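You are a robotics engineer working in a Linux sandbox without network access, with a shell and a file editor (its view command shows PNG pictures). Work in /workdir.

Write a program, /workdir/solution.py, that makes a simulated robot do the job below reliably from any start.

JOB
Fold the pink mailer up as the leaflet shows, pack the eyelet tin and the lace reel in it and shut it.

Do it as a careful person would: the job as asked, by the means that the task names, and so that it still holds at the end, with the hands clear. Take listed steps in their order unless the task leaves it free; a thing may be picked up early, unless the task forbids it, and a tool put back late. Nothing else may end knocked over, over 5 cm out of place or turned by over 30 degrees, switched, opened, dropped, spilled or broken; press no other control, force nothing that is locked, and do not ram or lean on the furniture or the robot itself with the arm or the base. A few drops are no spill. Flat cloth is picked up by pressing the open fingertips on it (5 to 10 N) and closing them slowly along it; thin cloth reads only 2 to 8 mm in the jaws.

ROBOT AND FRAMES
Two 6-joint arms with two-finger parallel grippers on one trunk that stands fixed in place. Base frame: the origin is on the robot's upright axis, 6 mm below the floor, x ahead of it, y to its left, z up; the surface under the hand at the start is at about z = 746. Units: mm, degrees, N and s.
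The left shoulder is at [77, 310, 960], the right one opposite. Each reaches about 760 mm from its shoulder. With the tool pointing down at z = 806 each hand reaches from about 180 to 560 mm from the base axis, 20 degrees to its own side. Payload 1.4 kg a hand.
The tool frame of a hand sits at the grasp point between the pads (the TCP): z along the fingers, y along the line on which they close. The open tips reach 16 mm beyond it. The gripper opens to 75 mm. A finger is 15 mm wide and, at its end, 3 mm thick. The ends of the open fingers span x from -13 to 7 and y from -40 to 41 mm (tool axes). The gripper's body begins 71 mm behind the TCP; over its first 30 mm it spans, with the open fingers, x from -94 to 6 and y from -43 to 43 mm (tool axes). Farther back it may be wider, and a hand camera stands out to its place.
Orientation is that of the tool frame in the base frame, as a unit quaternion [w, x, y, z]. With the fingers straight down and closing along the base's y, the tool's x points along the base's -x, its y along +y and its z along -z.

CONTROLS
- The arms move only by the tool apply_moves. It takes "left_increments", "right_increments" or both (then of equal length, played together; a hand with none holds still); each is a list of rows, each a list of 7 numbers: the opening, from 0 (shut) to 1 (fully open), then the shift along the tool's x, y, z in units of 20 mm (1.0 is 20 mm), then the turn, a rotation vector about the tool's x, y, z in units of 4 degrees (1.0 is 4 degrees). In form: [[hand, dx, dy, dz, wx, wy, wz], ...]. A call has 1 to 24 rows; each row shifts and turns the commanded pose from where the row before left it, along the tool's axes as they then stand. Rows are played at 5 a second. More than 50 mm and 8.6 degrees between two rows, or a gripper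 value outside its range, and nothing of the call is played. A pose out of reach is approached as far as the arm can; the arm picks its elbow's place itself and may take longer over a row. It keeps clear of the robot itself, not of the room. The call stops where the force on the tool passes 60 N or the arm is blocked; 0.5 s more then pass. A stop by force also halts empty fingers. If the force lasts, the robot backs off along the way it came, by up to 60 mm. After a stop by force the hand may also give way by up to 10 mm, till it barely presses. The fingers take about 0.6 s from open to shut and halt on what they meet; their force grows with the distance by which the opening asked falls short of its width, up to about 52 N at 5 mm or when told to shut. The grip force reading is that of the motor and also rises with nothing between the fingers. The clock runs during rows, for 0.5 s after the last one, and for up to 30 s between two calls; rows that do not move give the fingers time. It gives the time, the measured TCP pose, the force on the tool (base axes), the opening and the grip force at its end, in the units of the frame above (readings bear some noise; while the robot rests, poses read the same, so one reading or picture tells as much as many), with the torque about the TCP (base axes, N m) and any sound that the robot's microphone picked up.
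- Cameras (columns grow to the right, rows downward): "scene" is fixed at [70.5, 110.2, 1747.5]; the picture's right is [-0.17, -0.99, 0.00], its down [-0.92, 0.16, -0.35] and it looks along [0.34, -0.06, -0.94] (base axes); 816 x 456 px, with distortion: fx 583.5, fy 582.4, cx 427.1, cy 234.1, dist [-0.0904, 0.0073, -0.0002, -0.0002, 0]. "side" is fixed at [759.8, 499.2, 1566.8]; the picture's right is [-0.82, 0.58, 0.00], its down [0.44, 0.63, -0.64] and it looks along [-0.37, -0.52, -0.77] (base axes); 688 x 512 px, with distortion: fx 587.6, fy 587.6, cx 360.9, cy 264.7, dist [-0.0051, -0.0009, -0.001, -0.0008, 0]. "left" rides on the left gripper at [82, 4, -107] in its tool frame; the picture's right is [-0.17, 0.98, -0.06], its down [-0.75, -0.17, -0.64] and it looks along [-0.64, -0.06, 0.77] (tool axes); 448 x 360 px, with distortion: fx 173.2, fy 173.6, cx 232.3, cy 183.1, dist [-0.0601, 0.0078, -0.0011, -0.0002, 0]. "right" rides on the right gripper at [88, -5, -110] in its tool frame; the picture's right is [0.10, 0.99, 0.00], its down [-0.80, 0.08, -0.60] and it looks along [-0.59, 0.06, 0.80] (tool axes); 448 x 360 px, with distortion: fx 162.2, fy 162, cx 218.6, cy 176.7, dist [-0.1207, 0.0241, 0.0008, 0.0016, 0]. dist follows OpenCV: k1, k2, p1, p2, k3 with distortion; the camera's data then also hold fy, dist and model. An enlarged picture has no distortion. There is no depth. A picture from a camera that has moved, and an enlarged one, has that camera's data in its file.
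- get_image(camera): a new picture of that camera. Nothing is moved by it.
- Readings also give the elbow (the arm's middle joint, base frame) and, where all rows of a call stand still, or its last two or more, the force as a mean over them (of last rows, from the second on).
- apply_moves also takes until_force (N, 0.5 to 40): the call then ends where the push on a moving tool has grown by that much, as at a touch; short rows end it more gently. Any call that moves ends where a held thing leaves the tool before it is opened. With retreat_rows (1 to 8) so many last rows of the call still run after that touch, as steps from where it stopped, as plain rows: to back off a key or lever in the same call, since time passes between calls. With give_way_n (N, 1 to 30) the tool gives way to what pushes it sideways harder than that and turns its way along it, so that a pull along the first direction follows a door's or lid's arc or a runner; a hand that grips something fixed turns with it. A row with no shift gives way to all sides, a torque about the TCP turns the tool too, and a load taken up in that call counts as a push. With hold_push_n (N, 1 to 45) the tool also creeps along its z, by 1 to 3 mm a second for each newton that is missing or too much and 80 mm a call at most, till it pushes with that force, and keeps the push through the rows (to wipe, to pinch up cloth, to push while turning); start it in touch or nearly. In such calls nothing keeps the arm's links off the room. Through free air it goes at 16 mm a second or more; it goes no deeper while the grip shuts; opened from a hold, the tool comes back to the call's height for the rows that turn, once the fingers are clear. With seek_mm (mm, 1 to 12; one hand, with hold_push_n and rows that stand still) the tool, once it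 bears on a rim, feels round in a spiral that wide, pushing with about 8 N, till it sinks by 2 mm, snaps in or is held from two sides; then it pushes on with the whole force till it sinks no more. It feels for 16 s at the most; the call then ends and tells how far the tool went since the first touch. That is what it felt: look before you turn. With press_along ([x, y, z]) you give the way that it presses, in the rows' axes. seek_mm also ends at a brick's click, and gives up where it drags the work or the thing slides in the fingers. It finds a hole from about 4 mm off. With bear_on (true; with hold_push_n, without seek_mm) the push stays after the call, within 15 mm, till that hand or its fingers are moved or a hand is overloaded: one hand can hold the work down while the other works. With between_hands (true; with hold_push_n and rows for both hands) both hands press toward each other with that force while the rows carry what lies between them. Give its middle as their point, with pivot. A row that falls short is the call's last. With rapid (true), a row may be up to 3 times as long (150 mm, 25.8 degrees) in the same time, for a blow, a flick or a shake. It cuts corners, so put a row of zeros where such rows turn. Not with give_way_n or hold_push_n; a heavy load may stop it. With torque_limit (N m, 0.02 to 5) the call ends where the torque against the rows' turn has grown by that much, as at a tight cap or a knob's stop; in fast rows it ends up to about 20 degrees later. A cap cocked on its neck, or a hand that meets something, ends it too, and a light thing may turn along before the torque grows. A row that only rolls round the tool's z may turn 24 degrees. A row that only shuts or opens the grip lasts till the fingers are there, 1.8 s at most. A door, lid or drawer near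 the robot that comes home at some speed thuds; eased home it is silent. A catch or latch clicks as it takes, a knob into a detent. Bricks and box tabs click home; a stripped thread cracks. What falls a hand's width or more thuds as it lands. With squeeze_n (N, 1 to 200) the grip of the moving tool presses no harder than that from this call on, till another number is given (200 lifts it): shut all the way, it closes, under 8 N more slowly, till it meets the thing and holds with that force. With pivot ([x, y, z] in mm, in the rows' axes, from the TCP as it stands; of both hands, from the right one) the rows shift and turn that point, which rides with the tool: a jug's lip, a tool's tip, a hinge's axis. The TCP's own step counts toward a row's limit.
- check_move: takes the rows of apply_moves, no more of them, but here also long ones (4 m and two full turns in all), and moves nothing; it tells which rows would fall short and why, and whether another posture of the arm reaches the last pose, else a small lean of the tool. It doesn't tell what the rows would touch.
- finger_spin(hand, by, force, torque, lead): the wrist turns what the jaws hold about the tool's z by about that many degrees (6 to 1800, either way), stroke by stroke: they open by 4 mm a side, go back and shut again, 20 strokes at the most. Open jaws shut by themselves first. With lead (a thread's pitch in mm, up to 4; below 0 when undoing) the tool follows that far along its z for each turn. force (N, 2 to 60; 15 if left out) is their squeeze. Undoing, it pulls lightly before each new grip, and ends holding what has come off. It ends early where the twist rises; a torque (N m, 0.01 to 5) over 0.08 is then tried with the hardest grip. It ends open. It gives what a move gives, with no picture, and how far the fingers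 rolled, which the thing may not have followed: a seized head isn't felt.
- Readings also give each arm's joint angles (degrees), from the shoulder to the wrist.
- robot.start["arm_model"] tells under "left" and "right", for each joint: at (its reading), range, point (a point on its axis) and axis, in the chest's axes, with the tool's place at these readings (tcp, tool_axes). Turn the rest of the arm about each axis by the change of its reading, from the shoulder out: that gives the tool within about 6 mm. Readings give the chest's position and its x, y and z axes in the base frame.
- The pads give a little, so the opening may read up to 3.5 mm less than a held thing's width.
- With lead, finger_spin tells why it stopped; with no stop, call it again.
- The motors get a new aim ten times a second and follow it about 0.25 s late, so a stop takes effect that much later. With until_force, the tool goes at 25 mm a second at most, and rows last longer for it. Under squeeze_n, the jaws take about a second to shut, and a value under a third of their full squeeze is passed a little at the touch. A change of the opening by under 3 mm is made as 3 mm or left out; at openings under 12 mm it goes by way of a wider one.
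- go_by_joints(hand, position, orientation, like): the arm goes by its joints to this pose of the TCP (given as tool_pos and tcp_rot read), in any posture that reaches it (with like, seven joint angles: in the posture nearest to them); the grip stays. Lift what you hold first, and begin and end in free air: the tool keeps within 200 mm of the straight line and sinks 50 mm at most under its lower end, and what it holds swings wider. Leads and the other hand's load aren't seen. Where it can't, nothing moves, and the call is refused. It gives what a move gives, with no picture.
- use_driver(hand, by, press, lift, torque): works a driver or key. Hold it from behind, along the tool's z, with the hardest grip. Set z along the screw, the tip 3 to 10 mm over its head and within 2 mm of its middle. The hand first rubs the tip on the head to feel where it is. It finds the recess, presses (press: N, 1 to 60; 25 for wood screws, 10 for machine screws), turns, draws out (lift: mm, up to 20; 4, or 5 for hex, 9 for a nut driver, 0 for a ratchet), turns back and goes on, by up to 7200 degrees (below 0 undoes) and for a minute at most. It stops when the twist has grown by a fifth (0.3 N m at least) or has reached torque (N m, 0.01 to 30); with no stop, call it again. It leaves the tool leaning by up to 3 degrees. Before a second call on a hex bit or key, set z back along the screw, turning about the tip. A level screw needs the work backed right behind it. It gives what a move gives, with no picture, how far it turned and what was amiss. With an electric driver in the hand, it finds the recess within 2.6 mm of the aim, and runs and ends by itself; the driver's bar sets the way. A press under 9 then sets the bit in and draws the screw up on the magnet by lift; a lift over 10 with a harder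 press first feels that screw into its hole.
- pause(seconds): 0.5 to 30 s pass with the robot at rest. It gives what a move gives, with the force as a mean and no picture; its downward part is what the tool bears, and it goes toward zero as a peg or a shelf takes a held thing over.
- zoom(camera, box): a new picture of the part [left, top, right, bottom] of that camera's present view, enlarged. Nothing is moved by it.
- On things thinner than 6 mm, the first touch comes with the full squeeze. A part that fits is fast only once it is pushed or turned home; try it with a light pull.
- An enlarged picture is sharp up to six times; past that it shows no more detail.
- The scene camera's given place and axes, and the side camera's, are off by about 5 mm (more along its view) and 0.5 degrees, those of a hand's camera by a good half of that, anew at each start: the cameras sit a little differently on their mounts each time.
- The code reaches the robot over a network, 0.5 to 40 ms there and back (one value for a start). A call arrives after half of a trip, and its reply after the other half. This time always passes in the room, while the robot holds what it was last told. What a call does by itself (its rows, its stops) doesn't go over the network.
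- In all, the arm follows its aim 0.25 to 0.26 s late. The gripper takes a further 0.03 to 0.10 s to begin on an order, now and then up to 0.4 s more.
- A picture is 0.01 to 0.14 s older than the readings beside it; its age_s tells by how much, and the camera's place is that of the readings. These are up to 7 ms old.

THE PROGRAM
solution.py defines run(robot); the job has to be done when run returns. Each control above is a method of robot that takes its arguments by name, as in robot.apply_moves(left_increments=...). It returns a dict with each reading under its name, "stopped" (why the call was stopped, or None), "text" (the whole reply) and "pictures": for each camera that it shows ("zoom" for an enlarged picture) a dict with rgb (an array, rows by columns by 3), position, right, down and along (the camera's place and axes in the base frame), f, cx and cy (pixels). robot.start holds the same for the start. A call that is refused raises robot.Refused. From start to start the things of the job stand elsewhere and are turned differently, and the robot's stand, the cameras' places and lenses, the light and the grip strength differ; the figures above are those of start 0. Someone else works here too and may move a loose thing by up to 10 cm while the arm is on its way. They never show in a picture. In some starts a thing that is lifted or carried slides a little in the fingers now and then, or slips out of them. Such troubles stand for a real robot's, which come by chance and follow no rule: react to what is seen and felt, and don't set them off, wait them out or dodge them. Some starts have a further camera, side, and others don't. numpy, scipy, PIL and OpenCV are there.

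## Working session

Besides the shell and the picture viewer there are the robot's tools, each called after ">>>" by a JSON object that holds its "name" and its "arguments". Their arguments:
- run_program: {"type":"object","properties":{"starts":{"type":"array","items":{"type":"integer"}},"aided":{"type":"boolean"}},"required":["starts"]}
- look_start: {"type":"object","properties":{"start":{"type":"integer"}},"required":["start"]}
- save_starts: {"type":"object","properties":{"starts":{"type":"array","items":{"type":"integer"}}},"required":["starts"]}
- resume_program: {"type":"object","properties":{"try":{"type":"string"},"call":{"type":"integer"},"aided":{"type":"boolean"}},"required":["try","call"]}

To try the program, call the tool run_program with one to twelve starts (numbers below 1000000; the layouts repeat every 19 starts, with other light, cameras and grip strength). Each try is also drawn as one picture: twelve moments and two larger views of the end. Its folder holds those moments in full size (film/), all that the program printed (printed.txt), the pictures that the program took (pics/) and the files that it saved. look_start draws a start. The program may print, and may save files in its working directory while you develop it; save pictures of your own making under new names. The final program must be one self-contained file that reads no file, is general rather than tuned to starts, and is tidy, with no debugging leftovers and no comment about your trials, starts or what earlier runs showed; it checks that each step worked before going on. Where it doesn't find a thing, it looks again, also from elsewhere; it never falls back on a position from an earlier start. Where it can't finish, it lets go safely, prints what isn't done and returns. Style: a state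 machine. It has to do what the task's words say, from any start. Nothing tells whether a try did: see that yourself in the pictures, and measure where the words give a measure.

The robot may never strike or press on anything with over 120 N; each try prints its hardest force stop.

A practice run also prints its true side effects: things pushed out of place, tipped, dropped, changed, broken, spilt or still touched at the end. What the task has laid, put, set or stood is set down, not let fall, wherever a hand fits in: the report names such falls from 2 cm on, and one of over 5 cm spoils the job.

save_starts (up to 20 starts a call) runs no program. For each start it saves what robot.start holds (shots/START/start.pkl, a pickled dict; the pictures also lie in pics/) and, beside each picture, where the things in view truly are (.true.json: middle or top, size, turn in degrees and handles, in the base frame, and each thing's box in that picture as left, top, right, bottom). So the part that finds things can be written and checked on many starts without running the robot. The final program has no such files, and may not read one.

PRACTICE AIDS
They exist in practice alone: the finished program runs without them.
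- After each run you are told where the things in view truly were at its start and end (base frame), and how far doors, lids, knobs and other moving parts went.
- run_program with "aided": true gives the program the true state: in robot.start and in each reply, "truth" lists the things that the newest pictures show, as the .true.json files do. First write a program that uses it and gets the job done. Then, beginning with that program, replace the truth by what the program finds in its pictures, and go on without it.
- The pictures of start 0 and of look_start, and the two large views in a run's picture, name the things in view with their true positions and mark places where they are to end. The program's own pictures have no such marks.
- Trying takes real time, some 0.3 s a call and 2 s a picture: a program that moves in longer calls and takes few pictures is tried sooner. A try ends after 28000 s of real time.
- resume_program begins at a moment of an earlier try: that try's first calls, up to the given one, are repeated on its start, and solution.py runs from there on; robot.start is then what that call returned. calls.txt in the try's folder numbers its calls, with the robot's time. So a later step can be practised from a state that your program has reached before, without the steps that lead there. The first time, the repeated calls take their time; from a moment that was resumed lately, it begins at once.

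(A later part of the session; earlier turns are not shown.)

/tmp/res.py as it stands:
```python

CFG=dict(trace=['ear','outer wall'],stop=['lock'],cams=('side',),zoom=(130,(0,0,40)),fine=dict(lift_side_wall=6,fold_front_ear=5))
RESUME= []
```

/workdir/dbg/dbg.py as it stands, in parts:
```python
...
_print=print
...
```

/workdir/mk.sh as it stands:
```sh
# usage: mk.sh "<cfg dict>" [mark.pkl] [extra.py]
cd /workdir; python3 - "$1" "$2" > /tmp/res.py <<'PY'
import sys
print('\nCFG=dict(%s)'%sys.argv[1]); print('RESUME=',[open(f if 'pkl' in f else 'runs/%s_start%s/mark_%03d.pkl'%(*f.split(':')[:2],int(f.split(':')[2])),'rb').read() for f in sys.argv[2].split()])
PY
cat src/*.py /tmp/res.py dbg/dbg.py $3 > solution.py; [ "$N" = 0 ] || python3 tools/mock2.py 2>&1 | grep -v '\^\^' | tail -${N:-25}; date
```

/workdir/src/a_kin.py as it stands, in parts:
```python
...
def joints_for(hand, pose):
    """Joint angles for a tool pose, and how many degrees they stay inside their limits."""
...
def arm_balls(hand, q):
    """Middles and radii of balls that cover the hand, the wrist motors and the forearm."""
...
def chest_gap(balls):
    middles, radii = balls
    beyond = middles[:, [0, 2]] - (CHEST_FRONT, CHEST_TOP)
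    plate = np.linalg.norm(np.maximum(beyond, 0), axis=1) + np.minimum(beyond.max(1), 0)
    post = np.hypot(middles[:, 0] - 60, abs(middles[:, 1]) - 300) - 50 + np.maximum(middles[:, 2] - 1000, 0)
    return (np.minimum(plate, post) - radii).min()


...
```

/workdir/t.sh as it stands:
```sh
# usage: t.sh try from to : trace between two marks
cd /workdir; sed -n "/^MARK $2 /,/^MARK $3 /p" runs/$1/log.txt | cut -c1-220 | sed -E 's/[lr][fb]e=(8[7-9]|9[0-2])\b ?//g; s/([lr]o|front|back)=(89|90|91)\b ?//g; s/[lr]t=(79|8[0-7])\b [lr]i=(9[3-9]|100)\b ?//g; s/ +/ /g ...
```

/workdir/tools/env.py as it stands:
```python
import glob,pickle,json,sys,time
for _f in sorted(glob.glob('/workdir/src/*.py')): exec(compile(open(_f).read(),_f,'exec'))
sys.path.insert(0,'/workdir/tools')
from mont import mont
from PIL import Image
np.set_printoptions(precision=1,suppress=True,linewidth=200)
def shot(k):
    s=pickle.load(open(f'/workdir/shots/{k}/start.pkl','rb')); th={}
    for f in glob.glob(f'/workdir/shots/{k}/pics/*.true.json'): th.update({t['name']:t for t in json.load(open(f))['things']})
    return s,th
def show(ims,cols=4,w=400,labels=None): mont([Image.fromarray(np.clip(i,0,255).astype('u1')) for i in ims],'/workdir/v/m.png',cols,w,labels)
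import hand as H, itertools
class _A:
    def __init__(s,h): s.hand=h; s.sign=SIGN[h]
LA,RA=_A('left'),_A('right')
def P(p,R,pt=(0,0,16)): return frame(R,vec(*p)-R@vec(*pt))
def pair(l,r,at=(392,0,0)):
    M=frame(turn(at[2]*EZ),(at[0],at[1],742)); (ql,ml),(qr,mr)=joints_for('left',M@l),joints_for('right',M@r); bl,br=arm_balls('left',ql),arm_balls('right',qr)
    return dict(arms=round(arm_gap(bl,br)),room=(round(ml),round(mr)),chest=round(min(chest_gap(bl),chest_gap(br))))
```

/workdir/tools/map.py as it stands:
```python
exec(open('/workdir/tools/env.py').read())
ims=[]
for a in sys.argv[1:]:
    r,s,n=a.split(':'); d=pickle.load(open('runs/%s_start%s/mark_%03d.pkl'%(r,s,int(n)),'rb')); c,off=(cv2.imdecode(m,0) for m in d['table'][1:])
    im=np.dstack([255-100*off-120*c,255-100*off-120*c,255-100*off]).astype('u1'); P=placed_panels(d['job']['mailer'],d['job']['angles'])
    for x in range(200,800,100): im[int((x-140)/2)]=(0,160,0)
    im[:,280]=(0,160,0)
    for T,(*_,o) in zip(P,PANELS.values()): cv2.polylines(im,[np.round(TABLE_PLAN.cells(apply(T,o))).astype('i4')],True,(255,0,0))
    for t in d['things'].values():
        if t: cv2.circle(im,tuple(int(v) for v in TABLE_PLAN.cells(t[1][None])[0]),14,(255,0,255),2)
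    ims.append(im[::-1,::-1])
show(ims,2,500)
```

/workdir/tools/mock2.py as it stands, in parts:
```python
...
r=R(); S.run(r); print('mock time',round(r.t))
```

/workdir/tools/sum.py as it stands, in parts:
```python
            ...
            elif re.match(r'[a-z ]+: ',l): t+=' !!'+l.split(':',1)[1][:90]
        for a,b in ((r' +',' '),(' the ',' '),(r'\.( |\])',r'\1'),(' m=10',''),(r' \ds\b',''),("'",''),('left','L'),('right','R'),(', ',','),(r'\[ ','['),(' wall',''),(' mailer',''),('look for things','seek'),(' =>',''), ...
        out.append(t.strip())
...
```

```bash
cd /workdir && sed -i "s/ex=\[l for l in r.get('text','').split('\\\\n') if l and not l.startswith(('t:',/ex=[l for l in r.get('text','').split('\\\\n') if l and not l.startswith(('stops so far','t:',/" dbg/dbg.py && grep -c "stops so far" dbg/dbg.py; sed -i "s/for a,b in ((r' +',' '),/for a,b in ((r'.stops so far: \\\\d.,? ?',''),(r'\\\\[\\\\] ?',''),(r' +',' '),/" tools/sum.py; python3 tools/sum.py 091_start7 250; sh t.sh 091_start2 346 382;  sh t.sh 091_start4 351 387; sh t.sh 091_start17 401 435
```

```text
1
## 091_start7 
256 stand front up (430,-33,0) front=84 lfe=-8 rfe=-6; 267 fold R front ear (428,-34,-0) front=84 rfe=104; 307 fold L front ear (431,-36,-1) lfe=99; 347 raise L outer (432,-41,-3) lo=50 lt=55 li=3; 381 lock L inner
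MARK 346 raise the left outer wall t=544
hold_fro r -51,-40,41 off -2,-2,2 F 0,0,0 w46 | == 348 [-0 0 0.] 1 front=86 back=39 lfe=102 rfe=99 
pinch r -48,-40,41 off -3,-3,1 F 0,0,0 w3 | == 350 [-4 0 0.] 1 back=38 lfe=102 rfe=99 
hold_fro r -48,-40,41 off -5,-3,-1 F 0,0,-8 w3 | == 352 [-4 0 0.] 2 back=38 lfe=102 rfe=99 
 fine l [-27 226 57.] w8 r [-53 -55 67.] w3 == 354 [-5 -5 25.] 1 13 front=82 lfe=102 rfe=99 ro=5 rt=2
lift_sid l -28,223,40 off -1,-0,-4 F 0,0,0 w0 | == 356 [-5 -5 25.] 1 13 front=82 lfe=102 rfe=99 ro=5 rt=2
lift_sid l -28,178,32 off -1,2,-4 F 0,0,0 w0 | == 358 [-5 -6 24.] 1 13 front=82 lfe=102 rfe=99 ro=4 rt=2
 fine l [-27 141 55.] w0 r [-53 -52 46.] w3 == 360 [ -4 -11 2.] -0 3 back=38 lfe=102 lbe=102 lo=32 lt=12 li=11 rfe=99 
lift_sid l -28,80,83 off 0,-2,-1 F -0,-1.5,0 w0 | r -48,-40,41 off -3,-7,-1 F 0,1.5,-8 w3 | == 362 [-1 -6 0.] -0 back=38 lfe=102 lbe=102 lo=85 lt=5 li=4 rfe=99 
lift_sid l -28,73,82 off 1,-4,1 F 0,-4.8,-1.4 w0 | r -48,-40,41 off -3,-6,-1 F 0,4.8,-8 w3 | == 364 [-1 -6 0.] -0 back=38 lfe=104 lbe=102 lt=14 li=10 rfe=99 
lift_sid l -28,63,77 off 1,-3,-0 F -0,-3.6,-3.1 w0 | r -48,-40,41 off -3,-7,-1 F 0,3.6,-8 w3 | == 366 [-1 -6 0.] -0 back=38 lfe=107 lbe=102 lt=39 li=11 rfe=99 
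lift_sid l -28,57,67 off 0,-0,2 F -0,-1.7,-3.9 w0 | r -48,-40,41 off -3,-7,-1 F 0,1.7,-8 w3 | == 368 [-1 -6 0.] -0 front=92 back=38 lfe=107 lbe=102 lt=59 li=13 rfe=99 
lift_sid l -28,57,56 off 1,-2,2 F 0,0.4,-3.8 w0 | r -48,-40,41 off -2,-8,-1 F -0,-0.4,-8 w3 | == 370 [-1 -6 0.] -0 front=92 back=38 lfe=102 lbe=102 lt=63 li=50 rfe=99 
 fine l [-23 109 68.] w0 r [-51 -48 40.] w3 == 373 [-1 -6 0.] -0 front=92 back=38 lfe=102 lbe=102 lo=51 lt=39 li=28 rfe=99 
 fine l [ 0 190 114.] w0 r [-51 -48 40.] w3 == 375 [-1 -6 0.] -0 front=92 back=38 lfe=102 lo=50 lt=36 li=26 rfe=99 
lift_sid l 28,230,130 off -2,-0,-1 F 0,0,0 w0 | == 377 [-1 -6 0.] -0 front=92 back=38 lfe=102 lo=50 li=26 rfe=99 
 see 382 (404,-76,-0) lo=49 lt=63 li=4
MARK 382 lock the left inner wall t=587
MARK 351 raise the left outer wall t=563
hold_fro r -53,-40,41 off -0,-1,1 F 0,0,0 w46 | == 353 [0 0 0.] -0 front=85 back=41 lfe=102 rfe=101 
pinch r -48,-40,41 off -1,-1,-0 F 0,0,0 w3 | == 355 [-2 0 0.] 1 back=40 lfe=102 rfe=101 
hold_fro r -48,-40,41 off -3,-1,-2 F 0,0,-8 w3 | == 357 [-2 0 0.] 1 back=40 lfe=102 rfe=101 
 fine l [-27 227 58.] w1 r [-50 -50 68.] w3 == 359 [-3 -3 26.] -0 14 front=81 back=40 lfe=102 rfe=101 ro=5 rt=2 ri=2
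lift_sid l -28,223,40 off -1,1,-2 F 0,0,0 w1 | == 361 [-3 -3 26.] -0 14 front=81 back=40 lfe=102 rfe=101 ro=5 rt=2 ri=2
lift_sid l -28,178,32 off 1,4,-1 F 0,0,0 w1 | == 363 [-2 -4 26.] -0 14 front=81 back=40 lfe=102 rfe=101 ro=5 rt=2 ri=2
 fine l [-27 142 57.] w1 r [-52 -52 45.] w3 == 365 [ -4 -13 3.] -1 3 back=40 lfe=102 lo=31 lt=12 li=11 rfe=101 
lift_sid l -28,80,83 off 1,-3,3 F -0,-1.5,0 w1 | r -48,-40,41 off -3,-6,-2 F 0,1.5,-8 w3 | == 367 [-1 -6 0.] -1 front=92 back=40 lfe=102 lo=86 lt=5 li=4 rfe=101 
lift_sid l -28,73,82 off 3,-5,2 F -0,-4.8,-1.4 w0 | r -48,-40,41 off -2,-5,-1 F 0,4.8,-8 w3 | == 369 [-1 -6 0.] -1 front=92 back=40 lfe=105 lt=15 li=11 rfe=101 
lift_sid l -28,63,77 off 2,-3,3 F -0,-3.6,-3.1 w1 | r -48,-40,41 off -2,-5,-1 F 0,3.6,-8 w3 | == 371 [-1 -6 0.] -1 front=92 back=40 lfe=106 lt=32 li=11 rfe=101 
lift_sid l -28,57,67 off 3,-2,4 F -0,-1.7,-3.9 w1 | r -48,-40,41 off -3,-6,-2 F 0,1.7,-8 w3 | == 373 [-1 -6 0.] -1 front=92 back=40 lfe=106 lt=58 li=11 rfe=101 
lift_sid l -28,57,56 off 4,-1,8 F 0,0.4,-3.8 w0 | r -48,-40,41 off -2,-7,-2 F -0,-0.4,-8 w3 | == 375 [-1 -6 0.] -1 front=92 back=40 lfe=102 lt=63 li=36 rfe=101 
 fine l [-21 112 71.] w1 r [-51 -47 39.] w3 == 378 [-1 -6 0.] -1 front=92 back=40 lfe=102 lo=50 lt=40 li=19 rfe=101 
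 fine l [ 3 193 113.] w1 r [-51 -47 39.] w3 == 380 [-1 -6 0.] -1 front=92 back=40 lfe=102 lo=50 lt=36 li=17 rfe=101 
lift_sid l 33,229,130 off -0,1,0 F 0,0,0 w1 | == 382 [-1 -6 0.] -1 front=92 back=40 lfe=102 lo=50 lt=36 li=17 rfe=101 
 see 387 (401,-37,1) lo=49 lt=41 li=18
 choose best_spot (390,-30,-5) m=10 0s
MARK 387 shift the mailer t=606
MARK 401 raise the left outer wall t=602
hold_fro r -51,-40,41 off 2,-1,4 F 0,0,0 w46 | == 403 [ 1 -1 0.] 0 front=86 back=41 lfe=102 rfe=101 
pinch r -48,-40,41 off 1,-2,2 F 0,0,0 w3 | == 405 [-0 -1 0.] 0 front=92 back=41 lfe=102 rfe=101 
hold_fro r -48,-40,41 off -2,-2,-0 F 0,0,-8 w3 | == 407 [-1 -1 0.] 0 front=92 back=41 lfe=102 rfe=101 
lift_sid l -28,223,40 off -4,-1,-2 F 0,0,0 w4 | r -48,-50,69 off -2,-3,-1 F 0,0,0 w3 | == 409 [-2 -6 24.] 0 13 front=83 back=41 lfe=102 rfe=101 ro=5 rt=2
lift_sid l -28,178,32 off -3,0,-0 F 0,0,0 w0 | == 411 [-2 -6 24.] 0 13 front=83 back=41 lfe=102 rfe=101 ro=5 rt=2
 fine l [-31 141 58.] w0 r [-46 -51 48.] w3 == 413 [ 4 -12 4.] -1 3 back=41 lfe=102 lo=29 lt=12 li=10 rfe=101 
lift_sid l -28,80,83 off -4,-3,1 F -0,-1.5,0 w0 | r -48,-40,41 off 2,-7,-0 F 0,1.5,-8 w3 | == 415 [ 5 -10 0.] -2 back=41 lfe=102 lo=84 lt=5 li=4 rfe=101 
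lift_sid l -28,73,82 off -7,-5,1 F -0,-4.8,-1.4 w0 | r -48,-40,41 off 2,-5,0 F 0,4.8,-8 w3 | == 417 [ 5 -9 0.] -1 back=41 lfe=105 lt=15 li=10 rfe=101 
lift_sid l -28,63,77 off -7,-4,1 F -0,-3.6,-3.1 w0 | r -48,-40,41 off 2,-6,0 F 0,3.6,-8 w3 | == 419 [ 5 -9 0.] -1 back=41 lfe=107 lt=37 li=10 rfe=101 
lift_sid l -28,57,67 off -7,-3,1 F -0,-1.7,-3.9 w0 | r -48,-40,41 off 2,-6,-0 F 0,1.7,-8 w3 | == 421 [ 5 -9 0.] -1 back=41 lfe=107 lt=68 li=10 rfe=101 
lift_sid l -28,57,56 off -4,-1,2 F 0,0.4,-3.8 w0 | r -48,-40,41 off 2,-7,-1 F -0,-0.4,-8 w3 | == 423 [ 5 -9 0.] -1 back=41 lfe=106 lt=99 li=10 rfe=101 
 fine l [-24 110 70.] w0 r [-47 -47 41.] w3 == 426 [ 5 -9 0.] -1 back=41 lfe=102 lo=50 lt=58 rfe=101 
 fine l [ 0 190 115.] w0 r [-46 -47 41.] w3 == 428 [ 5 -9 0.] -1 back=41 lfe=102 lo=50 lt=58 rfe=101 
lift_sid l 28,230,130 off -5,-2,0 F 0,0,0 w0 | == 430 [ 5 -9 0.] -1 back=41 lfe=102 lo=50 lt=58 rfe=101 
 see 435 (406,-62,-1) lo=49 lt=57 li=8
MARK 435 lock the left inner wall t=644
```

```bash
cd /workdir && sh t.sh 091_start12 245 284 | cut -c1-200; sh t.sh 091_start17 361 401 | tail -8
```

```text
MARK 245 fold the left front ear t=426
hold_fro r -53,-40,41 off 0,-1,2 F 0,0,0 w47 | == 247 [-0 1 0.] 0 front=84 back=42 lfe=-6 rfe=102 
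pinch r -48,-40,41 off -2,-1,1 F 0,0,0 w3 | == 249 [-3 1 0.] 0 front=92 back=42 lfe=-6 rfe=102 
hold_fro r -48,-40,41 off -2,-2,0 F 0,0,-8 w3 | == 251 [-3 1 0.] 0 back=42 lfe=-6 rfe=102 
sweep_fl l -68,103,18 off -2,-2,1 F 0,0,0 w57 | == 253 [-3 1 0.] 0 back=42 lfe=-6 lbe=102 rfe=102 
lead l -43,108,18 off -4,-2,1 F 1.9,-0.5,0 w56 | r -48,-40,41 off -4,-1,-0 F -1.9,0.5,-8 w3 | == 255 [-3 1 0.] 0 back=42 lfe=25 lbe=102 rfe=102 
lead l -31,105,18 off -6,-5,1 F 1.6,-1.1,0 w56 | r -48,-40,41 off -3,-1,0 F -1.6,1.1,-8 w3 | == 257 [-2 0 0.] 0 front=92 back=42 lfe=50 lbe=102 rfe=102 
lead l -21,96,18 off -2,-4,2 F 1.3,-1.5,0 w57 | r -48,-40,41 off -3,-1,0 F -1.3,1.5,-8 w3 | == 259 [-2 0 0.] 0 front=92 back=42 lfe=74 lbe=102 rfe=102 
lead l -14,78,18 off -2,-4,2 F 0.4,-1.7,0 w57 | r -48,-40,41 off -2,-0,0 F -0.4,1.7,-8 w3 | == 261 [-2 0 0.] 0 front=92 back=42 lfe=105 lbe=102 rfe=102 
lead l -19,58,18 off -3,-3,2 F -0.5,-1.4,0 w57 | r -48,-40,41 off -2,-0,0 F 0.5,1.4,-8 w3 | == 263 [-2 0 0.] 0 front=92 back=42 lfe=135 lbe=102 rfe=102 
lead l -31,47,18 off -3,-2,-0 F -0.9,-0.9,0 w57 | r -48,-40,41 off -2,-1,-0 F 0.9,0.9,-8 w3 | == 265 [-2 0 0.] 0 front=92 back=42 lfe=158 lbe=102 rfe=102 
sweep_fl l -47,38,18 off -1,-0,-2 F 0,0,0 w8 | r -48,-40,41 off -2,-1,-0 F 0,0,-8 w3 | == 267 [-3 1 0.] 0 back=41 lfe=172 lbe=102 rfe=102 
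 fine l [-35 59 19.] w44 r [-51 -42 41.] w3 == 270 [-4 1 0.] 1 back=41 lfe=119 lbe=102 rfe=102 
 fine l [-44 88 39.] w45 r [-56 -23 45.] w3 == 272 [-12 29 10.] 4 7 back=41 lfe=110 lbe=102 rfe=102 ro=7
 fine l [-36 105 93.] w46 r [-47 -8 56.] w4 == 274 [-8 59 43.] 3 29 front=93 back=41 lfe=100 lbe=102 rfe=102 ro=26
 TEXT 275 ['stopped in row 5 (left hand): the held thing left the tool; the commanded pose is now the measured one']
 fine l [ -6 174 115.] w44 r [-28 -21 55.] w2 == 277 [27 53 7.] 1 5 front=82 back=38 lfe=102 lbe=102 rfe=78 ro=12
fold_fro l 29,230,130 off 1,-3,1 F 0,0,0 w44 | == 279 [27 53 7.] 2 5 front=82 lfe=102 rfe=78 ro=12
 see 284 (399,-4,3) base=36 front=80 back=35 lfe=94 ro=12 TRUE lfe=102 POSE [ 8 1 31.] -0 tilt 39
MARK 284 set the base down t=477
sweep_fl l -48,38,18 off 1,-2,-1 F 0,0,0 w9 | r -48,-40,41 off -1,-4,-1 F 0,0,-8 w3 | == 385 [-0 -2 0.] -0 front=92 back=41 lfe=172 rfe=102 
 fine l [-45 61 18.] w44 r [-50 -44 40.] w3 == 388 [-0 -2 0.] -0 back=41 lfe=131 rfe=102 
 fine l [-52 104 44.] w44 r [-50 -44 40.] w3 == 390 [-0 -2 0.] -0 back=41 lfe=102 rfe=102 
 fine l [-32 137 102.] w44 r [-50 -44 40.] w3 == 392 [-0 -2 0.] -0 back=41 lfe=102 rfe=102 
 fine l [ 0 188 117.] w44 r [-50 -44 40.] w3 == 394 [-0 -2 0.] -0 front=92 back=41 lfe=102 rfe=102 
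fold_fro l 29,230,130 off -3,0,-1 F 0,0,0 w44 | == 396 [-0 -2 0.] -0 front=92 back=41 lfe=102 rfe=102 
 see 401 (402,-54,0) lfe=103
MARK 401 raise the left outer wall t=602
```

```bash
cd /workdir && sed -n '/^MARK 165 /,/^MARK 229 /p' runs/091_start7/log.txt | grep -v "\['stops so far: .'\]" | cut -c1-330; cat src/a_kin.py | sed -n 60,129p; sed -n 165,170p runs/091_start7/calls.txt | cut -c1-300
```

```text
MARK 165 lift the front wall t=290
  TEXT 168 ['stops so far: 1', "stopped in row 21 (right hand): the arm was blocked (arm near the robot's body); the commanded pose is now the measured one"]
lift the front wall: stopped in row 21 (right hand): the arm was blocked (arm near the robot's body); the commanded pose is now the measured one
TROUBLE 29.6 60.3 [('raise_front_wall', 'body.play(squeeze_n=200)')]
  see 175 (302,-11,11) base=40 front=-1 back=40 POSE [11. -1. 31.] -0 tilt 39
MARK 175 set the base down t=315
  see 181 (303,-14,11) base=0
MARK 181 lift the front wall t=330
  TEXT 184 ["right hand out of reach, approached as far as the arm can: row 19 (row 19: the arm would meet the robot's body; short by 8.0 mm and 0.0 degrees)", 'stops so far: 1']
  TEXT 187 ["right hand out of reach, approached as far as the arm can: row 3 (row 3: the arm would meet the robot's body; short by 5.0 mm and 0.0 degrees)", 'stops so far: 1']
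  TEXT 190 ["right hand out of reach, approached as far as the arm can: row 1 (row 1: the arm would meet the robot's body; short by 4.0 mm and 0.0 degrees)", 'stops so far: 1']
  TEXT 193 ["right hand out of reach, approached as far as the arm can: row 2 (row 2: the arm would meet the robot's body; short by 9.0 mm and 0.0 degrees)", 'stops so far: 1']
  TEXT 196 ["right hand out of reach, approached as far as the arm can: row 1 (row 1: the arm would meet the robot's body; short by 4.0 mm and 0.0 degrees)", 'stops so far: 1']
lift the front wall: an arm falls short of its aim
TROUBLE 29.0 60.3 [('raise_front_wall', 'body.play(squeeze_n=200)')]
  TEXT 199 ['stops so far: 2', "stopped in row 2 (right hand): the arm was blocked (hand on the robot's body); the commanded pose is now the measured one"]
  TEXT 200 ['stops so far: 3', "stopped in row 6 (right hand): the arm was blocked (arm near the robot's body); the commanded pose is now the measured one"]
  see 207 (297,-21,14) base=40 front=-3 back=40 POSE [10. -0. 31.] -0 tilt 38
MARK 207 set the base down t=368
set the base down: the right hand would come too near the chest
TROUBLE 25.8 2.3 [('set_base_down', 'bend_back_wall(job, job.other(holder))'), ('bend_back_wall', 'swing_back_wall(job, arm, back, start + 50 - back)'), ('swing_back_wall', 'arm.to(on_back_ear(arm, angle), across(arm, back + angle - start), for')]
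  see 217 (298,-21,14) base=0
MARK 217 lift the front wall t=392
  see 229 (311,-16,14) base=-0 front=45 back=42
  choose best_spot (390,-30,0) m=10 0s
MARK 229 shift the mailer t=427


# ---------------------------------------------------------------- arm kinematics

WRIST = vec(-44, 0, -166.3)
JOINT_LOW = vec(-148, -88, 2, -88, 2, -118)
JOINT_HIGH = vec(173, 118, 175, 88, 178, 118)
JOINT_HOME = vec(0, 0, 90, 0, 90, 0)


def chain(hand, q):
    """Tool pose, joint places and joint axes at the joint angles q."""
    s = SIGN[hand]
    links = [vec(60, 300 * s, 960), vec(20, 0, 0), vec(0, 0, 264), vec(245, 0, 60), vec(74, 0, 0), vec(0, 0, 0)]
    local_axes = [-s * EZ, EY, EY, EY, s * EZ, -s * EX]
    place, rotation, places, axes = np.zeros(3), np.eye(3), [], []
    for link, axis, angle in zip(links, local_axes, q - JOINT_HOME):
        place = place + rotation @ link
        places.append(place)
        axes.append(rotation @ axis)
        rotation = rotation @ turn(axis * angle)
    rotation = rotation @ np.column_stack([-EZ, EY, EX])
    return frame(rotation, place - rotation @ WRIST), np.array(places), np.array(axes)


def joints_for(hand, pose):
    """Joint angles for a tool pose, and how many degrees they stay inside their limits."""
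    s = SIGN[hand]
    wrist = apply(pose, WRIST) - vec(60, 300 * s, 960)
    heading = np.degrees(np.arctan2(wrist[1], wrist[0]))
    tool = turn(-heading * EZ) @ pose[:3, :3]
    pitch = np.arctan2(-tool[2, 2], tool[0, 2])
    swing = np.degrees(np.arcsin(np.clip(tool[1, 2], -1, 1)))
    rest = turn(-swing * EZ) @ turn(-np.degrees(pitch) * EY) @ tool
    roll = np.degrees(np.arctan2(rest[2, 1], rest[1, 1]))
    out = np.hypot(wrist[0], wrist[1]) - 20 - 74 * np.cos(pitch)
    up = wrist[2] + 74 * np.sin(pitch)
    upper, fore, span = 264.0, np.hypot(245, 60), np.hypot(out, up)
    bend = np.arccos(np.clip((span ** 2 - upper ** 2 - fore ** 2) / (2 * upper * fore), -1, 1))
    shoulder = np.degrees(np.arctan2(out, up) - np.arctan2(fore * np.sin(bend), upper + fore * np.cos(bend)))
    elbow = np.degrees(bend + np.arctan2(60, 245))
    q = vec(-s * heading, shoulder, elbow, np.degrees(pitch) - shoulder - elbow + 90, 90 + s * swing, -s * roll)
    return q, min(np.min(q - JOINT_LOW), np.min(JOINT_HIGH - q), (upper + fore - 8 - span) / 2)


CHEST_FRONT, CHEST_TOP = 150, 835
HAND_BALLS = np.array([(0, 0, 10, 7), (-10, 0, -10, 17), (-22, 0, -35, 28), (-44, 0, -112, 30), (-44, 0, -140, 30),
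                       (85, 0, -115, 21), (50, 0, -125, 12), (15, 0, -125, 12)]
                      + [(x, y, -72, 26) for x in (-14, -72) for y in (-21, 21)], float)


def arm_balls(hand, q):
    """Middles and radii of balls that cover the hand, the wrist motors and the forearm."""
    pose, places, axes = chain(hand, q)
    out = SIGN[hand] * axes[4]
    arm = [places[4], places[4] + 40 * out, places[4] + 75 * out, places[3],
           *(places[3] + k * (places[2] - places[3]) for k in (0.2, 0.4, 0.6))]
    return np.vstack([apply(pose, HAND_BALLS[:, :3]), arm]), np.r_[HAND_BALLS[:, 3], 36, 38, 38, 42, 32, 32, 32]


def chest_gap(balls):
    middles, radii = balls
    beyond = middles[:, [0, 2]] - (CHEST_FRONT, CHEST_TOP)
    plate = np.linalg.norm(np.maximum(beyond, 0), axis=1) + np.minimum(beyond.max(1), 0)
    post = np.hypot(middles[:, 0] - 60, abs(middles[:, 1]) - 300) - 50 + np.maximum(middles[:, 2] - 1000, 0)
    return (np.minimum(plate, post) - radii).min()


def arm_gap(one, other):
    return (np.linalg.norm(one[0][:, None] - other[0], axis=2) - one[1][:, None] - other[1]).min()
165 290.5 s get_image
166 298.8 s apply_moves
167 299.9 s apply_moves
168 304.6 s apply_moves
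169 307.8 s apply_moves
170 310.8 s apply_moves
```

```bash
cd /workdir && cat src/j_lid.py; sed -n 1,215p src/i_room.py
```

```text
# ---------------------------------------------------------------- shutting the lid

ON_FLAP = vec(241, 12, -CARD / 2)


def on_lid(job, panel, point, **angles):
    return apply(panel_poses({**job.angles, **angles})[panel], point)


def take_lid(job, arm, panel, hold, out):
    """Pinches the standing lid, or its flap, from above."""
    rotation = along(arm, out, job.angles['back'] + job.angles['lid'] + job.angles['flap'] - 90)
    arm.to(on_lid(job, panel, (275, 130 * arm.sign, 0)), rotation, PINCH, 60, pace=40)
    arm.to(on_lid(job, panel, hold + (30, 22 * arm.sign, 0)))
    arm.to(on_lid(job, panel, hold), pace=15)
    job.body.play(squeeze_n=200)
    pinch(job.body, arm, None, 22)


def fold_wing(job, arm):
    holder, s = job.other(arm), arm.sign
    take_lid(job, holder, 'lid', vec(197, 44 * holder.sign, 0), 38)
    job.angles['lid'] = 90 - job.angles['back']
    holder.to(on_lid(job, 'lid', (197, 44 * holder.sign, 0)), along(holder, 38), force=-3 * EZ, rows=3)
    sweep_flat(job, arm, on_lid(job, 'lid', (153, 67 * s, 0)), s * EY, -EX, 33, along(arm, 58), 13)
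    job.stand_back(arm)
    job.body.play()
    leave_pinch(holder)
    job.angles[arm.hand + ' wing'] = 100


def hold_side_wall(job, arm):
    """Holds the tray down by the top of a side wall, clear of the lid's way."""
    arm.to((-9, 110 * arm.sign, 95), along(arm, 55), CORNER, 56, pace=40)
    press_on_side_wall(job, arm, 14)


def leave_side_wall(arm):
    arm.to(rows=3)
    arm.by((0, 30 * arm.sign, 25))


def crease_flap(job):
    """Pinches the tuck flap from above and turns it forward while the lid stays upright."""
    body, arm, holder = job.body, job.right, job.left
    hold, upright = vec(240, -25, 0), 90 - job.angles['back']

    def take(lid, flap, **how):
        arm.to(on_lid(job, 'flap', hold, lid=upright + lid, flap=flap), along(arm, 30, lid + flap), **how)
        brace(holder, arm)

    hold_side_wall(job, holder)
    take_lid(job, arm, 'flap', hold, 30)
    for angle in np.linspace(job.angles['flap'], 88, 14):
        take(-angle / 11, angle, force=min(angle / 20, 1.2) * EX)
    body.play()
    body.pause(SETTING_TIME)
    for angle in (75, 65, 55, 50):
        take(0, angle)
    arm.to(grip=45, rows=3)
    arm.by(-60 * arm.goal[:3, 2] @ arm.work[:3, :3])
    arm.by(-70 * EY)
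    body.play()
    leave_side_wall(holder)
    job.angles.update(lid=upright, flap=50)


def straddle(arm, lid, flap, slack=0):
    """The move that puts one fingertip on the flap and the other behind the lid."""
    poses = panel_poses({'back': 90, 'lid': lid, 'flap': flap})
    lean = max(lid - 45, -10)
    tip, normal = apply(poses['flap'], ON_FLAP), poses['lid'][:3, 2]
    grip = slack + (apply(poses['lid'], ON_FLAP) - tip) @ normal / (vec(cos(lean), 0, sin(lean)) @ normal)
    return dict(place=tip, rotation=along(arm, 35, lean), point=(6.5, -arm.sign * grip / 2, 16), grip=grip, pace=10)


def lid_axes(lid):
    """The ways toward the lid's hinge and onward round it."""
    return vec((sin(lid + 22), -cos(lid + 22)), (0, 0), (-cos(lid + 22), -sin(lid + 22)))


def tuck_flap(job):
    """Bends the flap in, takes the corner of lid and flap between the fingers, and leads the flap behind the front wall."""
    body, arm, holder = job.body, job.right, job.left
    hold_side_wall(job, holder)
    first = on_lid(job, 'flap', ON_FLAP)
    arm.to(first + (0, 150 * arm.sign, 40), along(arm, 35, -10), (6.5, -20 * arm.sign, 16), 40, pace=40)
    arm.to(first + (8, 0, 16))
    body.play(squeeze_n=200)
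    bend = [(np.interp(share, (0, 0.45), (job.angles['lid'] + job.angles['back'] - 90, 35)),
             np.interp(share, (0, 0.45, 1), (job.angles['flap'], 80, 126)), 3 + 7 * share) for share in np.linspace(0, 1, 19)]
    lead(job, arm, [straddle(arm, *step) for step in bend], [lid_axes(lid) for lid, *_ in bend], vec(3, 1.5))
    arm.to(**straddle(arm, 35, 122), force=arm.force @ arm.work[:3, :3], rows=4)
    angles = range(35, 69, 3)
    lead(job, arm, [straddle(arm, lid, 122) for lid in angles], [lid_axes(lid) for lid in angles], vec(3.5, 2.5))
    shut_lid(job, arm, angles[-1])


def shut_lid(job, arm, start):
    """Takes the one finger off the flap, and presses the lid shut with the other."""
    holder, rear = job.other(arm), (6.5, arm.sign * arm.grip / 2, 16)
    spot = apply(inverse(job.mailer @ panel_poses({'back': 90, 'lid': start})['lid']) @ arm.goal, rear)
    for lid, lean, grip in ((start, 16, 57), (start, 8, 60), (71, 2, 66), (76, -2, 74), (83, -4, 74), (90, -6, 74)):
        arm.to(on_lid(job, 'lid', spot, back=90, lid=lid), along(arm, 35, lean), (6.5, arm.sign * grip / 2, 16), grip,
               force=-(lid - 48) / 4 * EZ, rows=2)
    holder.to(force=-12 * EZ, rows=8)
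    job.body.play()
    leave_side_wall(holder)
    job.body.play()
    job.body.pause(SETTING_TIME)
    let_up(arm)
    job.angles.update(lid=91, flap=89)


def press_lid_home(job):
    arm = job.right
    arm.to((-20, 130 * arm.sign, 110), along(arm, 20), CORNER, 30, pace=40)
    arm.to((-20, 0, 85))
    arm.to((-20, 0, 62), force=-2 * EZ, pace=5)
    arm.to(force=-12 * EZ, rows=4)
    job.body.play()
    let_up(arm)
    job.angles['lid'] = 91


def open_lid(job):
    """Pushes the lid back up by the edge of its flap, where the flap has missed the tray."""
    arm, holder = job.right, job.left

    def edge(lid):
        return on_lid(job, 'flap', (260.5, 10, 0), lid=lid) - (4, 0, 12)

    hold_side_wall(job, holder)
    start = job.angles['lid']
    arm.to(edge(start) + (-20, 130 * arm.sign, 30), along(arm, 45), CORNER, 0, pace=40)
    arm.to(edge(start) - 14 * EX)
    job.body.play()
    for lid in np.linspace(start, -8, 14):
        arm.to(edge(lid), force=(2, 0, 1))
    job.body.play()
    job.body.pause(SETTING_TIME)
    arm.to(edge(20))
    arm.by((-30, 130 * arm.sign, 0))
    job.body.play()
    leave_side_wall(holder)
    job.angles['lid'] = 10


# ---------------------------------------------------------------- making room for a step

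HOME = vec(390, -30)
AMPLE = 10
LEAST_ELBOW = 46
THING_RADIUS = {'lace reel': 27, 'eyelet tin': 38}
ON_TABLE = vec((-40, 60, 0), (-40, -60, 0), (40, 78, 0), (40, -78, 0))


class DryArm(Arm):
    """An arm that only notes where its moves end."""

    def __init__(self, arm):
        vars(self).update(vars(arm), queue=[], stop=None)

    def pose(self):
        return self.goal

    def holds(self, least, most):
        return True

    def add(self, goal, force, _):
        self.goal, self.force = goal, force
        self.queue.append(self.stop)

    def to(self, *where, **how):
        super().to(*where, **how)
        self.stop = self.queue[-1] = (self, self.goal, self.point, self.force, self.work)


class Rehearsal(Job):
    """A step that is gone through without moving, to tell by how many millimetres it clears its limits."""

    def __init__(self, job, *acts, avoid=()):
        vars(self).update(vars(job), body=self, angles=dict(job.angles), things=dict(job.things),
                          clicked=set(job.clicked), news='click')
        self.arms = {hand: DryArm(arm) for hand, arm in job.body.arms.items()}
        self.left, self.right = self.arms.values()
        self.avoid, self.stages, self.shapes = avoid, {}, {}
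        for act in acts:
            act(self)
            self.stand_back(self.left, self.right)
            self.play()
        self.stages, self.shapes = list(self.stages.values()), np.unique(np.vstack(list(self.shapes.values())).round(), axis=0)

    def play(self, **_):
        paths = [arm.queue or [arm.stop] for arm in self.arms.values()]
        for row in range(max(map(len, paths))):
            stops = [stop for path in paths if (stop := path[min(row, len(path) - 1)])]
            self.stages[tuple(map(id, stops))] = stops
        self.shapes[(*self.angles.values(), *self.mailer.flat)] = self.card()
        self.left.queue, self.right.queue = [], []

    def stand_back(self, *arms):
        for arm in arms:
            arm.stop = None
            arm.queue.append(None)

    def pause(self, *_):
        pass

    glance = pause

    def stage_margin(self, stops, motion):
        margins, real, commanded = [AMPLE], [], []
        for arm, goal, point, force, work in stops:
            q, room = arm.joints_at(motion @ goal)
            read = arm.read_joints(q)[0]
            middles, radii = arm.balls(q)
            real.append((middles, radii))
            commanded.append(arm_balls(arm.hand, read + arm.yielding(read, point, force)))
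            margins += [2 * room + 4, q[2] - LEAST_ELBOW, (self.table.gaps(middles) - radii).min() + 12,
                        chest_gap(commanded[-1]) - CHEST_ROOM - 4]
            if len(self.avoid):
                margins.append((cdist(middles, apply(work, self.avoid)).min(1) - radii).min())
        return min(margins + [arm_gap(*real) + 4, arm_gap(*commanded) + 7] if len(stops) == 2 else margins)

    def arm_margin(self, margin, floor, motion=np.eye(4)):
        """The least of a margin and those of the arms; the reckoning ends as soon as it is under the floor."""
        for index, stops in enumerate(list(self.stages)):
            if margin <= floor:
                break
            if (less := self.stage_margin(stops, motion)) < margin:
                margin = less
                self.stages.insert(0, self.stages.pop(index))
        return margin

    def margin(self, floor=-np.inf, motion=np.eye(4)):
        """The margin of card and arms, with the mailer moved."""
        return self.arm_margin(min(self.table.gaps(apply(motion, self.shapes)).min() + 3,
                                   self.table.inset(apply(motion @ self.mailer, ON_TABLE)).min()), floor, motion)

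    def low_points(self):
        """Points where card or a hand comes as low as the things' tops."""
        hands = [apply(goal, HAND_BALLS[:, :3]) + HAND_BALLS[:, 3:] * unit((x, y, -1))
                 for stops in self.stages for _, goal, *_ in stops for x in (-1, 1) for y in (-1, 1)]
        points = np.vstack([self.shapes, *hands])
        return points[points[:, 2] < self.table.height + THING_HEIGHT + 6]


def choose(options, cost, margin):
    """The option whose margin, less its cost, is greatest, and that margin."""
    best = (-np.inf, None, -np.inf)
    for option in sorted(options, key=cost):
        floor = best[0] + cost(option)
        if floor >= AMPLE:
            break
        if (value := min(margin(option, floor), AMPLE)) > floor:
            best = (value - cost(option), option, value)
    return best[1:]


def raised_card(job):
    card = job.card()
    return card[card[:, 2] > job.table.height + 14]


def way_to(job, spot, count):
    return [blend(job.mailer, spot, share, vec(60, 0, 0)) for share in np.arange(1, count + 1) / count]


def best_spot(job, rehearsal):
    """The mailer's pose that suits a step best of those that it can be slid to, and its margin."""
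    card, back = job.card(), inverse(job.mailer)
    now = min(job.table.gaps(card).min(), -2)

    def margin(spot, floor):
        value = rehearsal.margin(floor, spot @ back)
        for pose in way_to(job, spot, 6) if value > floor else ():
            value = min(value, job.table.gaps(apply(pose @ back, card)).min() - now + 15)
        return value

    spots = [frame(turn(yaw * EZ), (x, y, job.mailer[2, 3]))
             for x in range(260, 441, 10) for y in range(-210, 151, 20) for yaw in range(-35, 36, 5)]
    return choose(spots, lambda spot: np.linalg.norm(spot[:2, 3] - HOME) / 25 + 8 * abs(spot[1, 0]), margin)


def pull_blank(job, spot):
    """Draws the flat blank nearer, with the fingertips on the table behind its side walls."""
    arms = job.left, job.right
    for arm in arms:
        arm.to((64, 170 * arm.sign, 90), across(arm, 30), CORNER, 0, pace=40)
        arm.to((64, 170 * arm.sign, 8))
    job.body.play()
    for arm in arms:
        arm.to((62, 170 * arm.sign, -2), force=-EZ, pace=3)
        arm.to((45, 170 * arm.sign, -3), force=(-3, 0, -6), pace=4)
    for pose in way_to(job, spot, 4):
        job.set_mailer(pose)
        for arm in arms:
            arm.to((45, 170 * arm.sign, -3), force=(-3, 0, -6), pace=7)
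        job.body.play()
    for arm in arms:
        arm.to(arm.place() + 8 * EX, rows=2)
        let_up(arm)


def fold_first_ear(job):
    """Folds the back ear that is easier to reach where the blank lies, or first draws the blank nearer."""
    def cost(option):
        (_, hold, heading, back), pull = option
        return abs(hold[0] - 45) / 12 + abs(heading) / 20 + abs(back) / 4 + (pull and 5 + pull / 30)

    def margin(option, floor):
        spot = job.mailer @ frame(origin=-option[1] * EX)
        on_table = job.table.inset(apply(spot, ON_TABLE)).min() if option[1] else AMPLE
        return rehearsal(*option[0]).arm_margin(on_table, floor, spot @ inverse(job.mailer))

    @functools.cache
    def rehearsal(hand, *stance):
        return Rehearsal(job, lambda dry: fold_back_ear(dry, dry.arms[hand], *stance))

    stances = itertools.product(HANDS, ((0, 50), (20, 50), (40, 65), (80, 60)), (0, -25, 25, -50, 50), (0, -10, 12))
    ((hand, *stance), pull), _ = choose(itertools.product(stances, (0, 40, 60, 80, 100, 130)), cost, margin)
    if pull:
        pull_blank(job, job.mailer @ frame(origin=-pull * EX))
    else:
        fold_back_ear(job, job.body.arms[hand], *stance)


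def slide_mailer(job, spot, hand, lean):
    """Slides the mailer over the table by its front wall or, with the hand leaning back, by a back ear."""
    arm = job.body.arms[hand]
    if lean is None:
        hold_front_wall(job, arm)
    else:
        take_back_ear(job, arm, lean)
    arm.by(4 * EZ, rows=2)
    held = inverse(job.mailer) @ arm.goal
    for pose in way_to(job, spot, 4):
        job.set_mailer(pose)
        arm.to(apply(held, arm.point), held[:3, :3], pace=8, swing=2)
    arm.by(-3 * EZ, rows=2)
    job.body.play()
    leave_pinch(arm)


def handles(job):
    """The ways to take hold of the mailer."""
    if job.angles['front'] > 70:
        return [(hand, None) for hand in HANDS if job.angles['lid'] < 25 and not 20 < job.angles[hand + ' outer'] < 80]
    return [(hand, lean) for hand in HANDS for lean in (0, 15, 30) if job.angles[hand + ' back ear'] > 70]


def shift_mailer(job, spot):
    handle, _ = choose(handles(job), lambda handle: (handle[1] or 0) / 15,
                       lambda handle, floor: Rehearsal(job, lambda dry: slide_mailer(dry, spot, *handle)).arm_margin(AMPLE, floor))
    slide_mailer(job, spot, *handle)


# ---------------------------------------------------------------- moving and packing the things

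GRASP = vec(0, 0, 10)
```

```bash
cd /workdir && cat tools/mock2.py; cat x/gap.py | head -40; python3 tools/map.py 091:7:157 2>&1 | tail -3
```

```text
"""dry run of solution.py: kinematic checks and clearances. args: layout number or mark.pkl"""
import sys,pickle,os,traceback,json,glob; sys.path[:0]=['/workdir','/workdir/tools']; ARG=(sys.argv[1:] or ['3'])[0]; PK=os.path.abspath(ARG) if 'pkl' in ARG else None; K=0 if PK else int(ARG); os.chdir('/tmp'); os.environ['OMP_NUM_THREADS']='1'
import solution as S, numpy as np, hand as H
from scipy.spatial.transform import Rotation
if PK: S.RESUME=[open(PK,'rb').read()]
QUIET=os.environ.get('Q')
S.print=lambda *a,**k: print(*a) if a[0] in('TROUBLE','  choose') or ': ' in a[0] else None
class R:
    Refused=FloatingPointError
    def __init__(s):
        s.start=pickle.load(open(f'/workdir/shots/{K}/start.pkl','rb')); s.r={k:v for k,v in s.start.items() if k!='pictures'}; s.r['text']=''; s.T={h:S.reading(s.r,h) for h in S.HANDS}; s.t=0
    def apply_moves(s,**k):
        s.r=dict(s.r); s.t+=.5+.2*max(len(k.get(h+'_increments',[])) for h in S.HANDS)
        for h,a in S.JOB.body.arms.items():
            T=S.chain(h,a.q)[0]; q=Rotation.from_matrix(T[:3,:3]).as_quat(); s.r[h+'_tcp_rot']=[q[3],*q[:3]]; s.r[h+'_tool_pos']=T[:3,3]; s.r[h+'_gripper_width']=a.grip or (46 if 'pack' in S.CUR else 0)
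        return s.r
    def pause(s,seconds): s.t+=seconds; return s.r
    def get_image(s,**k): return dict(s.r,pictures=s.start['pictures'])
    def zoom(s,camera,box): return dict(s.r,pictures={'zoom':s.start['pictures'][camera]})
_p=S._play; SEEN=set()
def play(b,**o):
    job=S.JOB; worst={}; paths=[[q for *_,q in a.queue] or [a.q] for a in b.arms.values()]
    for i in range(max(map(len,paths))): worst['arms']=min(worst.get('arms',99),S.arm_gap(*(a.balls(2*q-a.read_joints(q)[0]) for a,p in zip(b.arms.values(),paths) for q in [p[min(i,len(p)-1)]])))
    for h,a in b.arms.items():
        for e in a.queue:
            aim,g,q=e; qt=q+(a.errors*S.error_causes(h,q)).sum(0); P=S.inverse(job.mailer)@a.stand@S.chain(h,qt)[0]; qa,room=S.joints_for(h,aim); fast=id(aim) in FAST
            m=H.gaps(P,round(g/3)*3,job.angles,tip=17 if fast else -10) if fast or not QUIET else {'low':99}; m['low']-=15; m['chest']=S.chest_gap(S.arm_balls(h,qa))-22; m['room']=room+3
            mid,rad=a.balls(qt); m['clutter']=(job.table.gaps(mid)-rad).min()+12
            for k,v in m.items(): k=h[0]+' '+k+'!'*(fast and k in S.PANELS); worst[k]=min(worst.get(k,99),v)
    w={k:round(v) for k,v in worst.items() if v<3 and (S.CUR,k) not in SEEN}; SEEN.update((S.CUR,k) for k in w)
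    if w: print('  warn',' '.join('%s:%d'%(f.name,f.lineno) for f in traceback.extract_stack() if f.name not in('play','<module>','run','<lambda>','work','perform')),w)
    _p(b,**o)
FAST={}; _to=S.Arm.to
def to(a,*x,**k):
    n=len(a.queue); _to(a,*x,**k)
    if k.get('pace')==40 and type(a) is S.Arm: FAST.update({id(e[0]):e for e in a.queue[n:]})
S.Arm.to=to
S._play=play; S.Body.check_apart=lambda s:None; S.Arm.holds=lambda *a:True; S.peek=lambda *a:None; S.mark=lambda j,n:(None if QUIET and n in S.STATES else print(n),setattr(S,'CUR',n))
S.Job.see_mailer=lambda j,*m:(j.mailer,j.angles,1,j.overview); S.find_thing=lambda v,t,n,*a:S.JOB.things[n]
def survey(job):
    th={t['name']:t for f in glob.glob(f'/workdir/shots/{K}/pics/*.true.json') for t in json.load(open(f))['things']}; m=th['pink mailer']; v=job.overview=job.scene()
    M,_=S.find_flat_blank(v,S.vec(400,0),m['centre'][2]); job.table=S.Table(v,M); job.set_mailer(M); job.calibrated_at=M[:3,3]
    for n in job.things: t=job.things[n]=S.Thing(1,S.vec(*(th[n]['centre']+M[:3,3]-m['centre'])[:2],job.table.height),th[n]['yaw'],1); job.table.free(t.place)
    S.park(job.body,job.left,job.right)
S.STATES['find the blank']=S.STATES['find the blank']._replace(act=survey)
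S.calibrate=lambda job,m:setattr(job,'calibrated_at',m[:3,3])
r=R(); S.run(r); print('mock time',round(r.t))
_p3=_play
def _play(b,**o):
    paths=[[joints_for(h,aim)[0] for aim,*_ in a.queue] or [joints_for(h,a.commanded)[0]] for h,a in b.arms.items()]
    best=[]
    for i in range(max(map(len,paths))):
        (A,ra),(B,rb)=(arm_balls(h,p[min(i,len(p)-1)]) for h,p in zip(HANDS,paths))
        d=cdist(A,B)-ra[:,None]-rb; best.append((round(d.min()),i+1,*map(int,np.unravel_index(d.argmin(),d.shape))))
    if min(best)[0]<45: _print('  ',[f.name[:6] for f in traceback.extract_stack() if 'play' not in f.name][-1],min(best),end='')
    _p3(b,**o)
def preparations(*a): return ()
```

```bash
cd /workdir && cat > x/chest.py <<'E'
_p3=_play
def _play(b,**o):
    for h,a in b.arms.items():
        for i,(aim,*_) in enumerate(a.queue):
            q=joints_for(h,aim)[0]; M,r=arm_balls(h,q); g=[chest_gap((M[k:k+1],r[k:k+1])) for k in range(len(r))]; k=int(np.argmin(g)); j=int(np.argmin(M[:,0]-r))
            if min(g)<60 and h=='right': _print(h[0],i+1,round(min(g)),k,M[k].round(),'minx',j,M[j].round(),r[j],q.round())
    _print('--'); _p3(b,**o)
def preparations(*a): return ()
E
N=0 sh mk.sh "once=['lift']" "" x/chest.py; Q=1 python3 tools/mock2.py runs/091_start7/mark_181.pkl | head -30; Q=1 python3 tools/mock2.py runs/091_start7/mark_165.pkl | head -14;  Q=1 python3 tools/mock2.py runs/091_start7/mark_217.pkl | head -14
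```

```text
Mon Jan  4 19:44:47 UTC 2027
--
r 18 53 2 [198. -88. 901.] minx 18 [  59. -302. 1146.] 32.0 [ 58. -24. 161.   1.  84. -51.]
r 19 48 9 [ 180. -120.  902.] minx 18 [  66. -291. 1146.] 32.0 [ 56. -19. 162.  -4.  82. -52.]
r 20 40 9 [ 186. -119.  891.] minx 18 [  75. -279. 1145.] 32.0 [ 54. -15. 163. -10.  81. -53.]
r 21 35 9 [ 192. -117.  879.] minx 18 [  85. -267. 1143.] 32.0 [ 53. -10. 163. -15.  80. -54.]
r 22 32 9 [ 199. -116.  867.] minx 18 [  95. -255. 1141.] 32.0 [ 52.  -4. 163. -20.  79. -55.]
--
r 1 32 9 [ 199. -116.  867.] minx 18 [  95. -255. 1141.] 32.0 [ 52.  -4. 163. -20.  79. -55.]
r 2 50 9 [ 210. -111.  882.] minx 18 [  95. -258. 1146.] 32.0 [ 50.  -7. 160. -15.  78. -57.]
--
--
--
r 2 52 11 [216. -63. 876.] minx 18 [ 163. -209. 1133.] 32.0 [ 42.  13. 146.  -1.  63. -56.]
r 3 40 11 [204. -64. 873.] minx 18 [ 147. -215. 1133.] 32.0 [ 44.  11. 152. -11.  67. -55.]
r 4 40 11 [204. -64. 873.] minx 18 [ 147. -215. 1133.] 32.0 [ 44.  11. 152. -11.  67. -55.]
r 5 40 11 [204. -64. 873.] minx 18 [ 147. -215. 1133.] 32.0 [ 44.  11. 152. -11.  67. -55.]
r 6 40 11 [204. -64. 873.] minx 18 [ 147. -215. 1133.] 32.0 [ 44.  11. 152. -11.  67. -55.]
r 7 46 9 [ 217. -109.  861.] minx 18 [ 136. -225. 1143.] 32.0 [ 45.   6. 151.  -4.  67. -54.]
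r 8 51 9 [ 214. -110.  879.] minx 18 [ 125. -235. 1151.] 32.0 [ 45.   1. 150.   2.  67. -54.]
--
end
mock time 28
--
r 17 53 2 [200. -83. 899.] minx 18 [  63. -294. 1148.] 32.0 [ 59. -21. 160.  -1.  86. -50.]
r 18 47 9 [ 182. -114.  901.] minx 18 [  71. -284. 1147.] 32.0 [ 57. -17. 161.  -6.  84. -51.]
r 19 40 9 [ 188. -113.  889.] minx 18 [  79. -272. 1146.] 32.0 [ 55. -12. 162. -11.  83. -52.]
r 20 35 9 [ 194. -112.  877.] minx 18 [  89. -261. 1143.] 32.0 [ 54.  -8. 162. -16.  82. -53.]
r 21 33 9 [ 201. -111.  865.] minx 18 [  99. -249. 1140.] 32.0 [ 53.  -3. 162. -21.  81. -54.]
--
r 1 33 9 [ 201. -111.  865.] minx 18 [  99. -249. 1140.] 32.0 [ 53.  -3. 162. -21.  81. -54.]
r 2 51 9 [ 212. -106.  881.] minx 18 [  99. -252. 1146.] 32.0 [ 51.  -5. 159. -16.  80. -55.]
--
--
--
r 2 55 11 [220. -57. 876.] minx 18 [ 165. -205. 1133.] 32.0 [ 42.  14. 145.  -2.  64. -54.]
r 3 43 11 [208. -58. 873.] minx 18 [ 150. -212. 1132.] 32.0 [ 45.  12. 151. -11.  67. -53.]
--
r 18 60 2 [199. -98. 908.] minx 18 [  51. -313. 1144.] 32.0 [ 55. -28. 161.   5.  80. -55.]
r 19 52 2 [205. -96. 894.] minx 18 [  60. -301. 1145.] 32.0 [ 53. -23. 162.  -0.  78. -57.]
r 20 46 9 [ 188. -129.  896.] minx 18 [  69. -289. 1145.] 32.0 [ 51. -18. 163.  -6.  77. -58.]
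r 21 40 9 [ 194. -128.  884.] minx 18 [  79. -278. 1144.] 32.0 [ 50. -13. 164. -11.  76. -58.]
r 22 37 9 [ 201. -126.  872.] minx 18 [  90. -265. 1142.] 32.0 [ 49.  -8. 164. -17.  76. -59.]
--
r 1 37 9 [ 201. -126.  872.] minx 18 [  90. -265. 1142.] 32.0 [ 49.  -8. 164. -17.  76. -59.]
r 2 54 9 [ 211. -121.  886.] minx 18 [  90. -267. 1146.] 32.0 [ 47.  -9. 161. -12.  75. -60.]
--
--
--
r 2 48 11 [212. -73. 876.] minx 18 [ 162. -214. 1134.] 32.0 [ 40.  12. 147.   0.  62. -60.]
r 3 36 11 [200. -75. 873.] minx 18 [ 146. -222. 1134.] 32.0 [ 42.  10. 153.  -9.  65. -59.]
```

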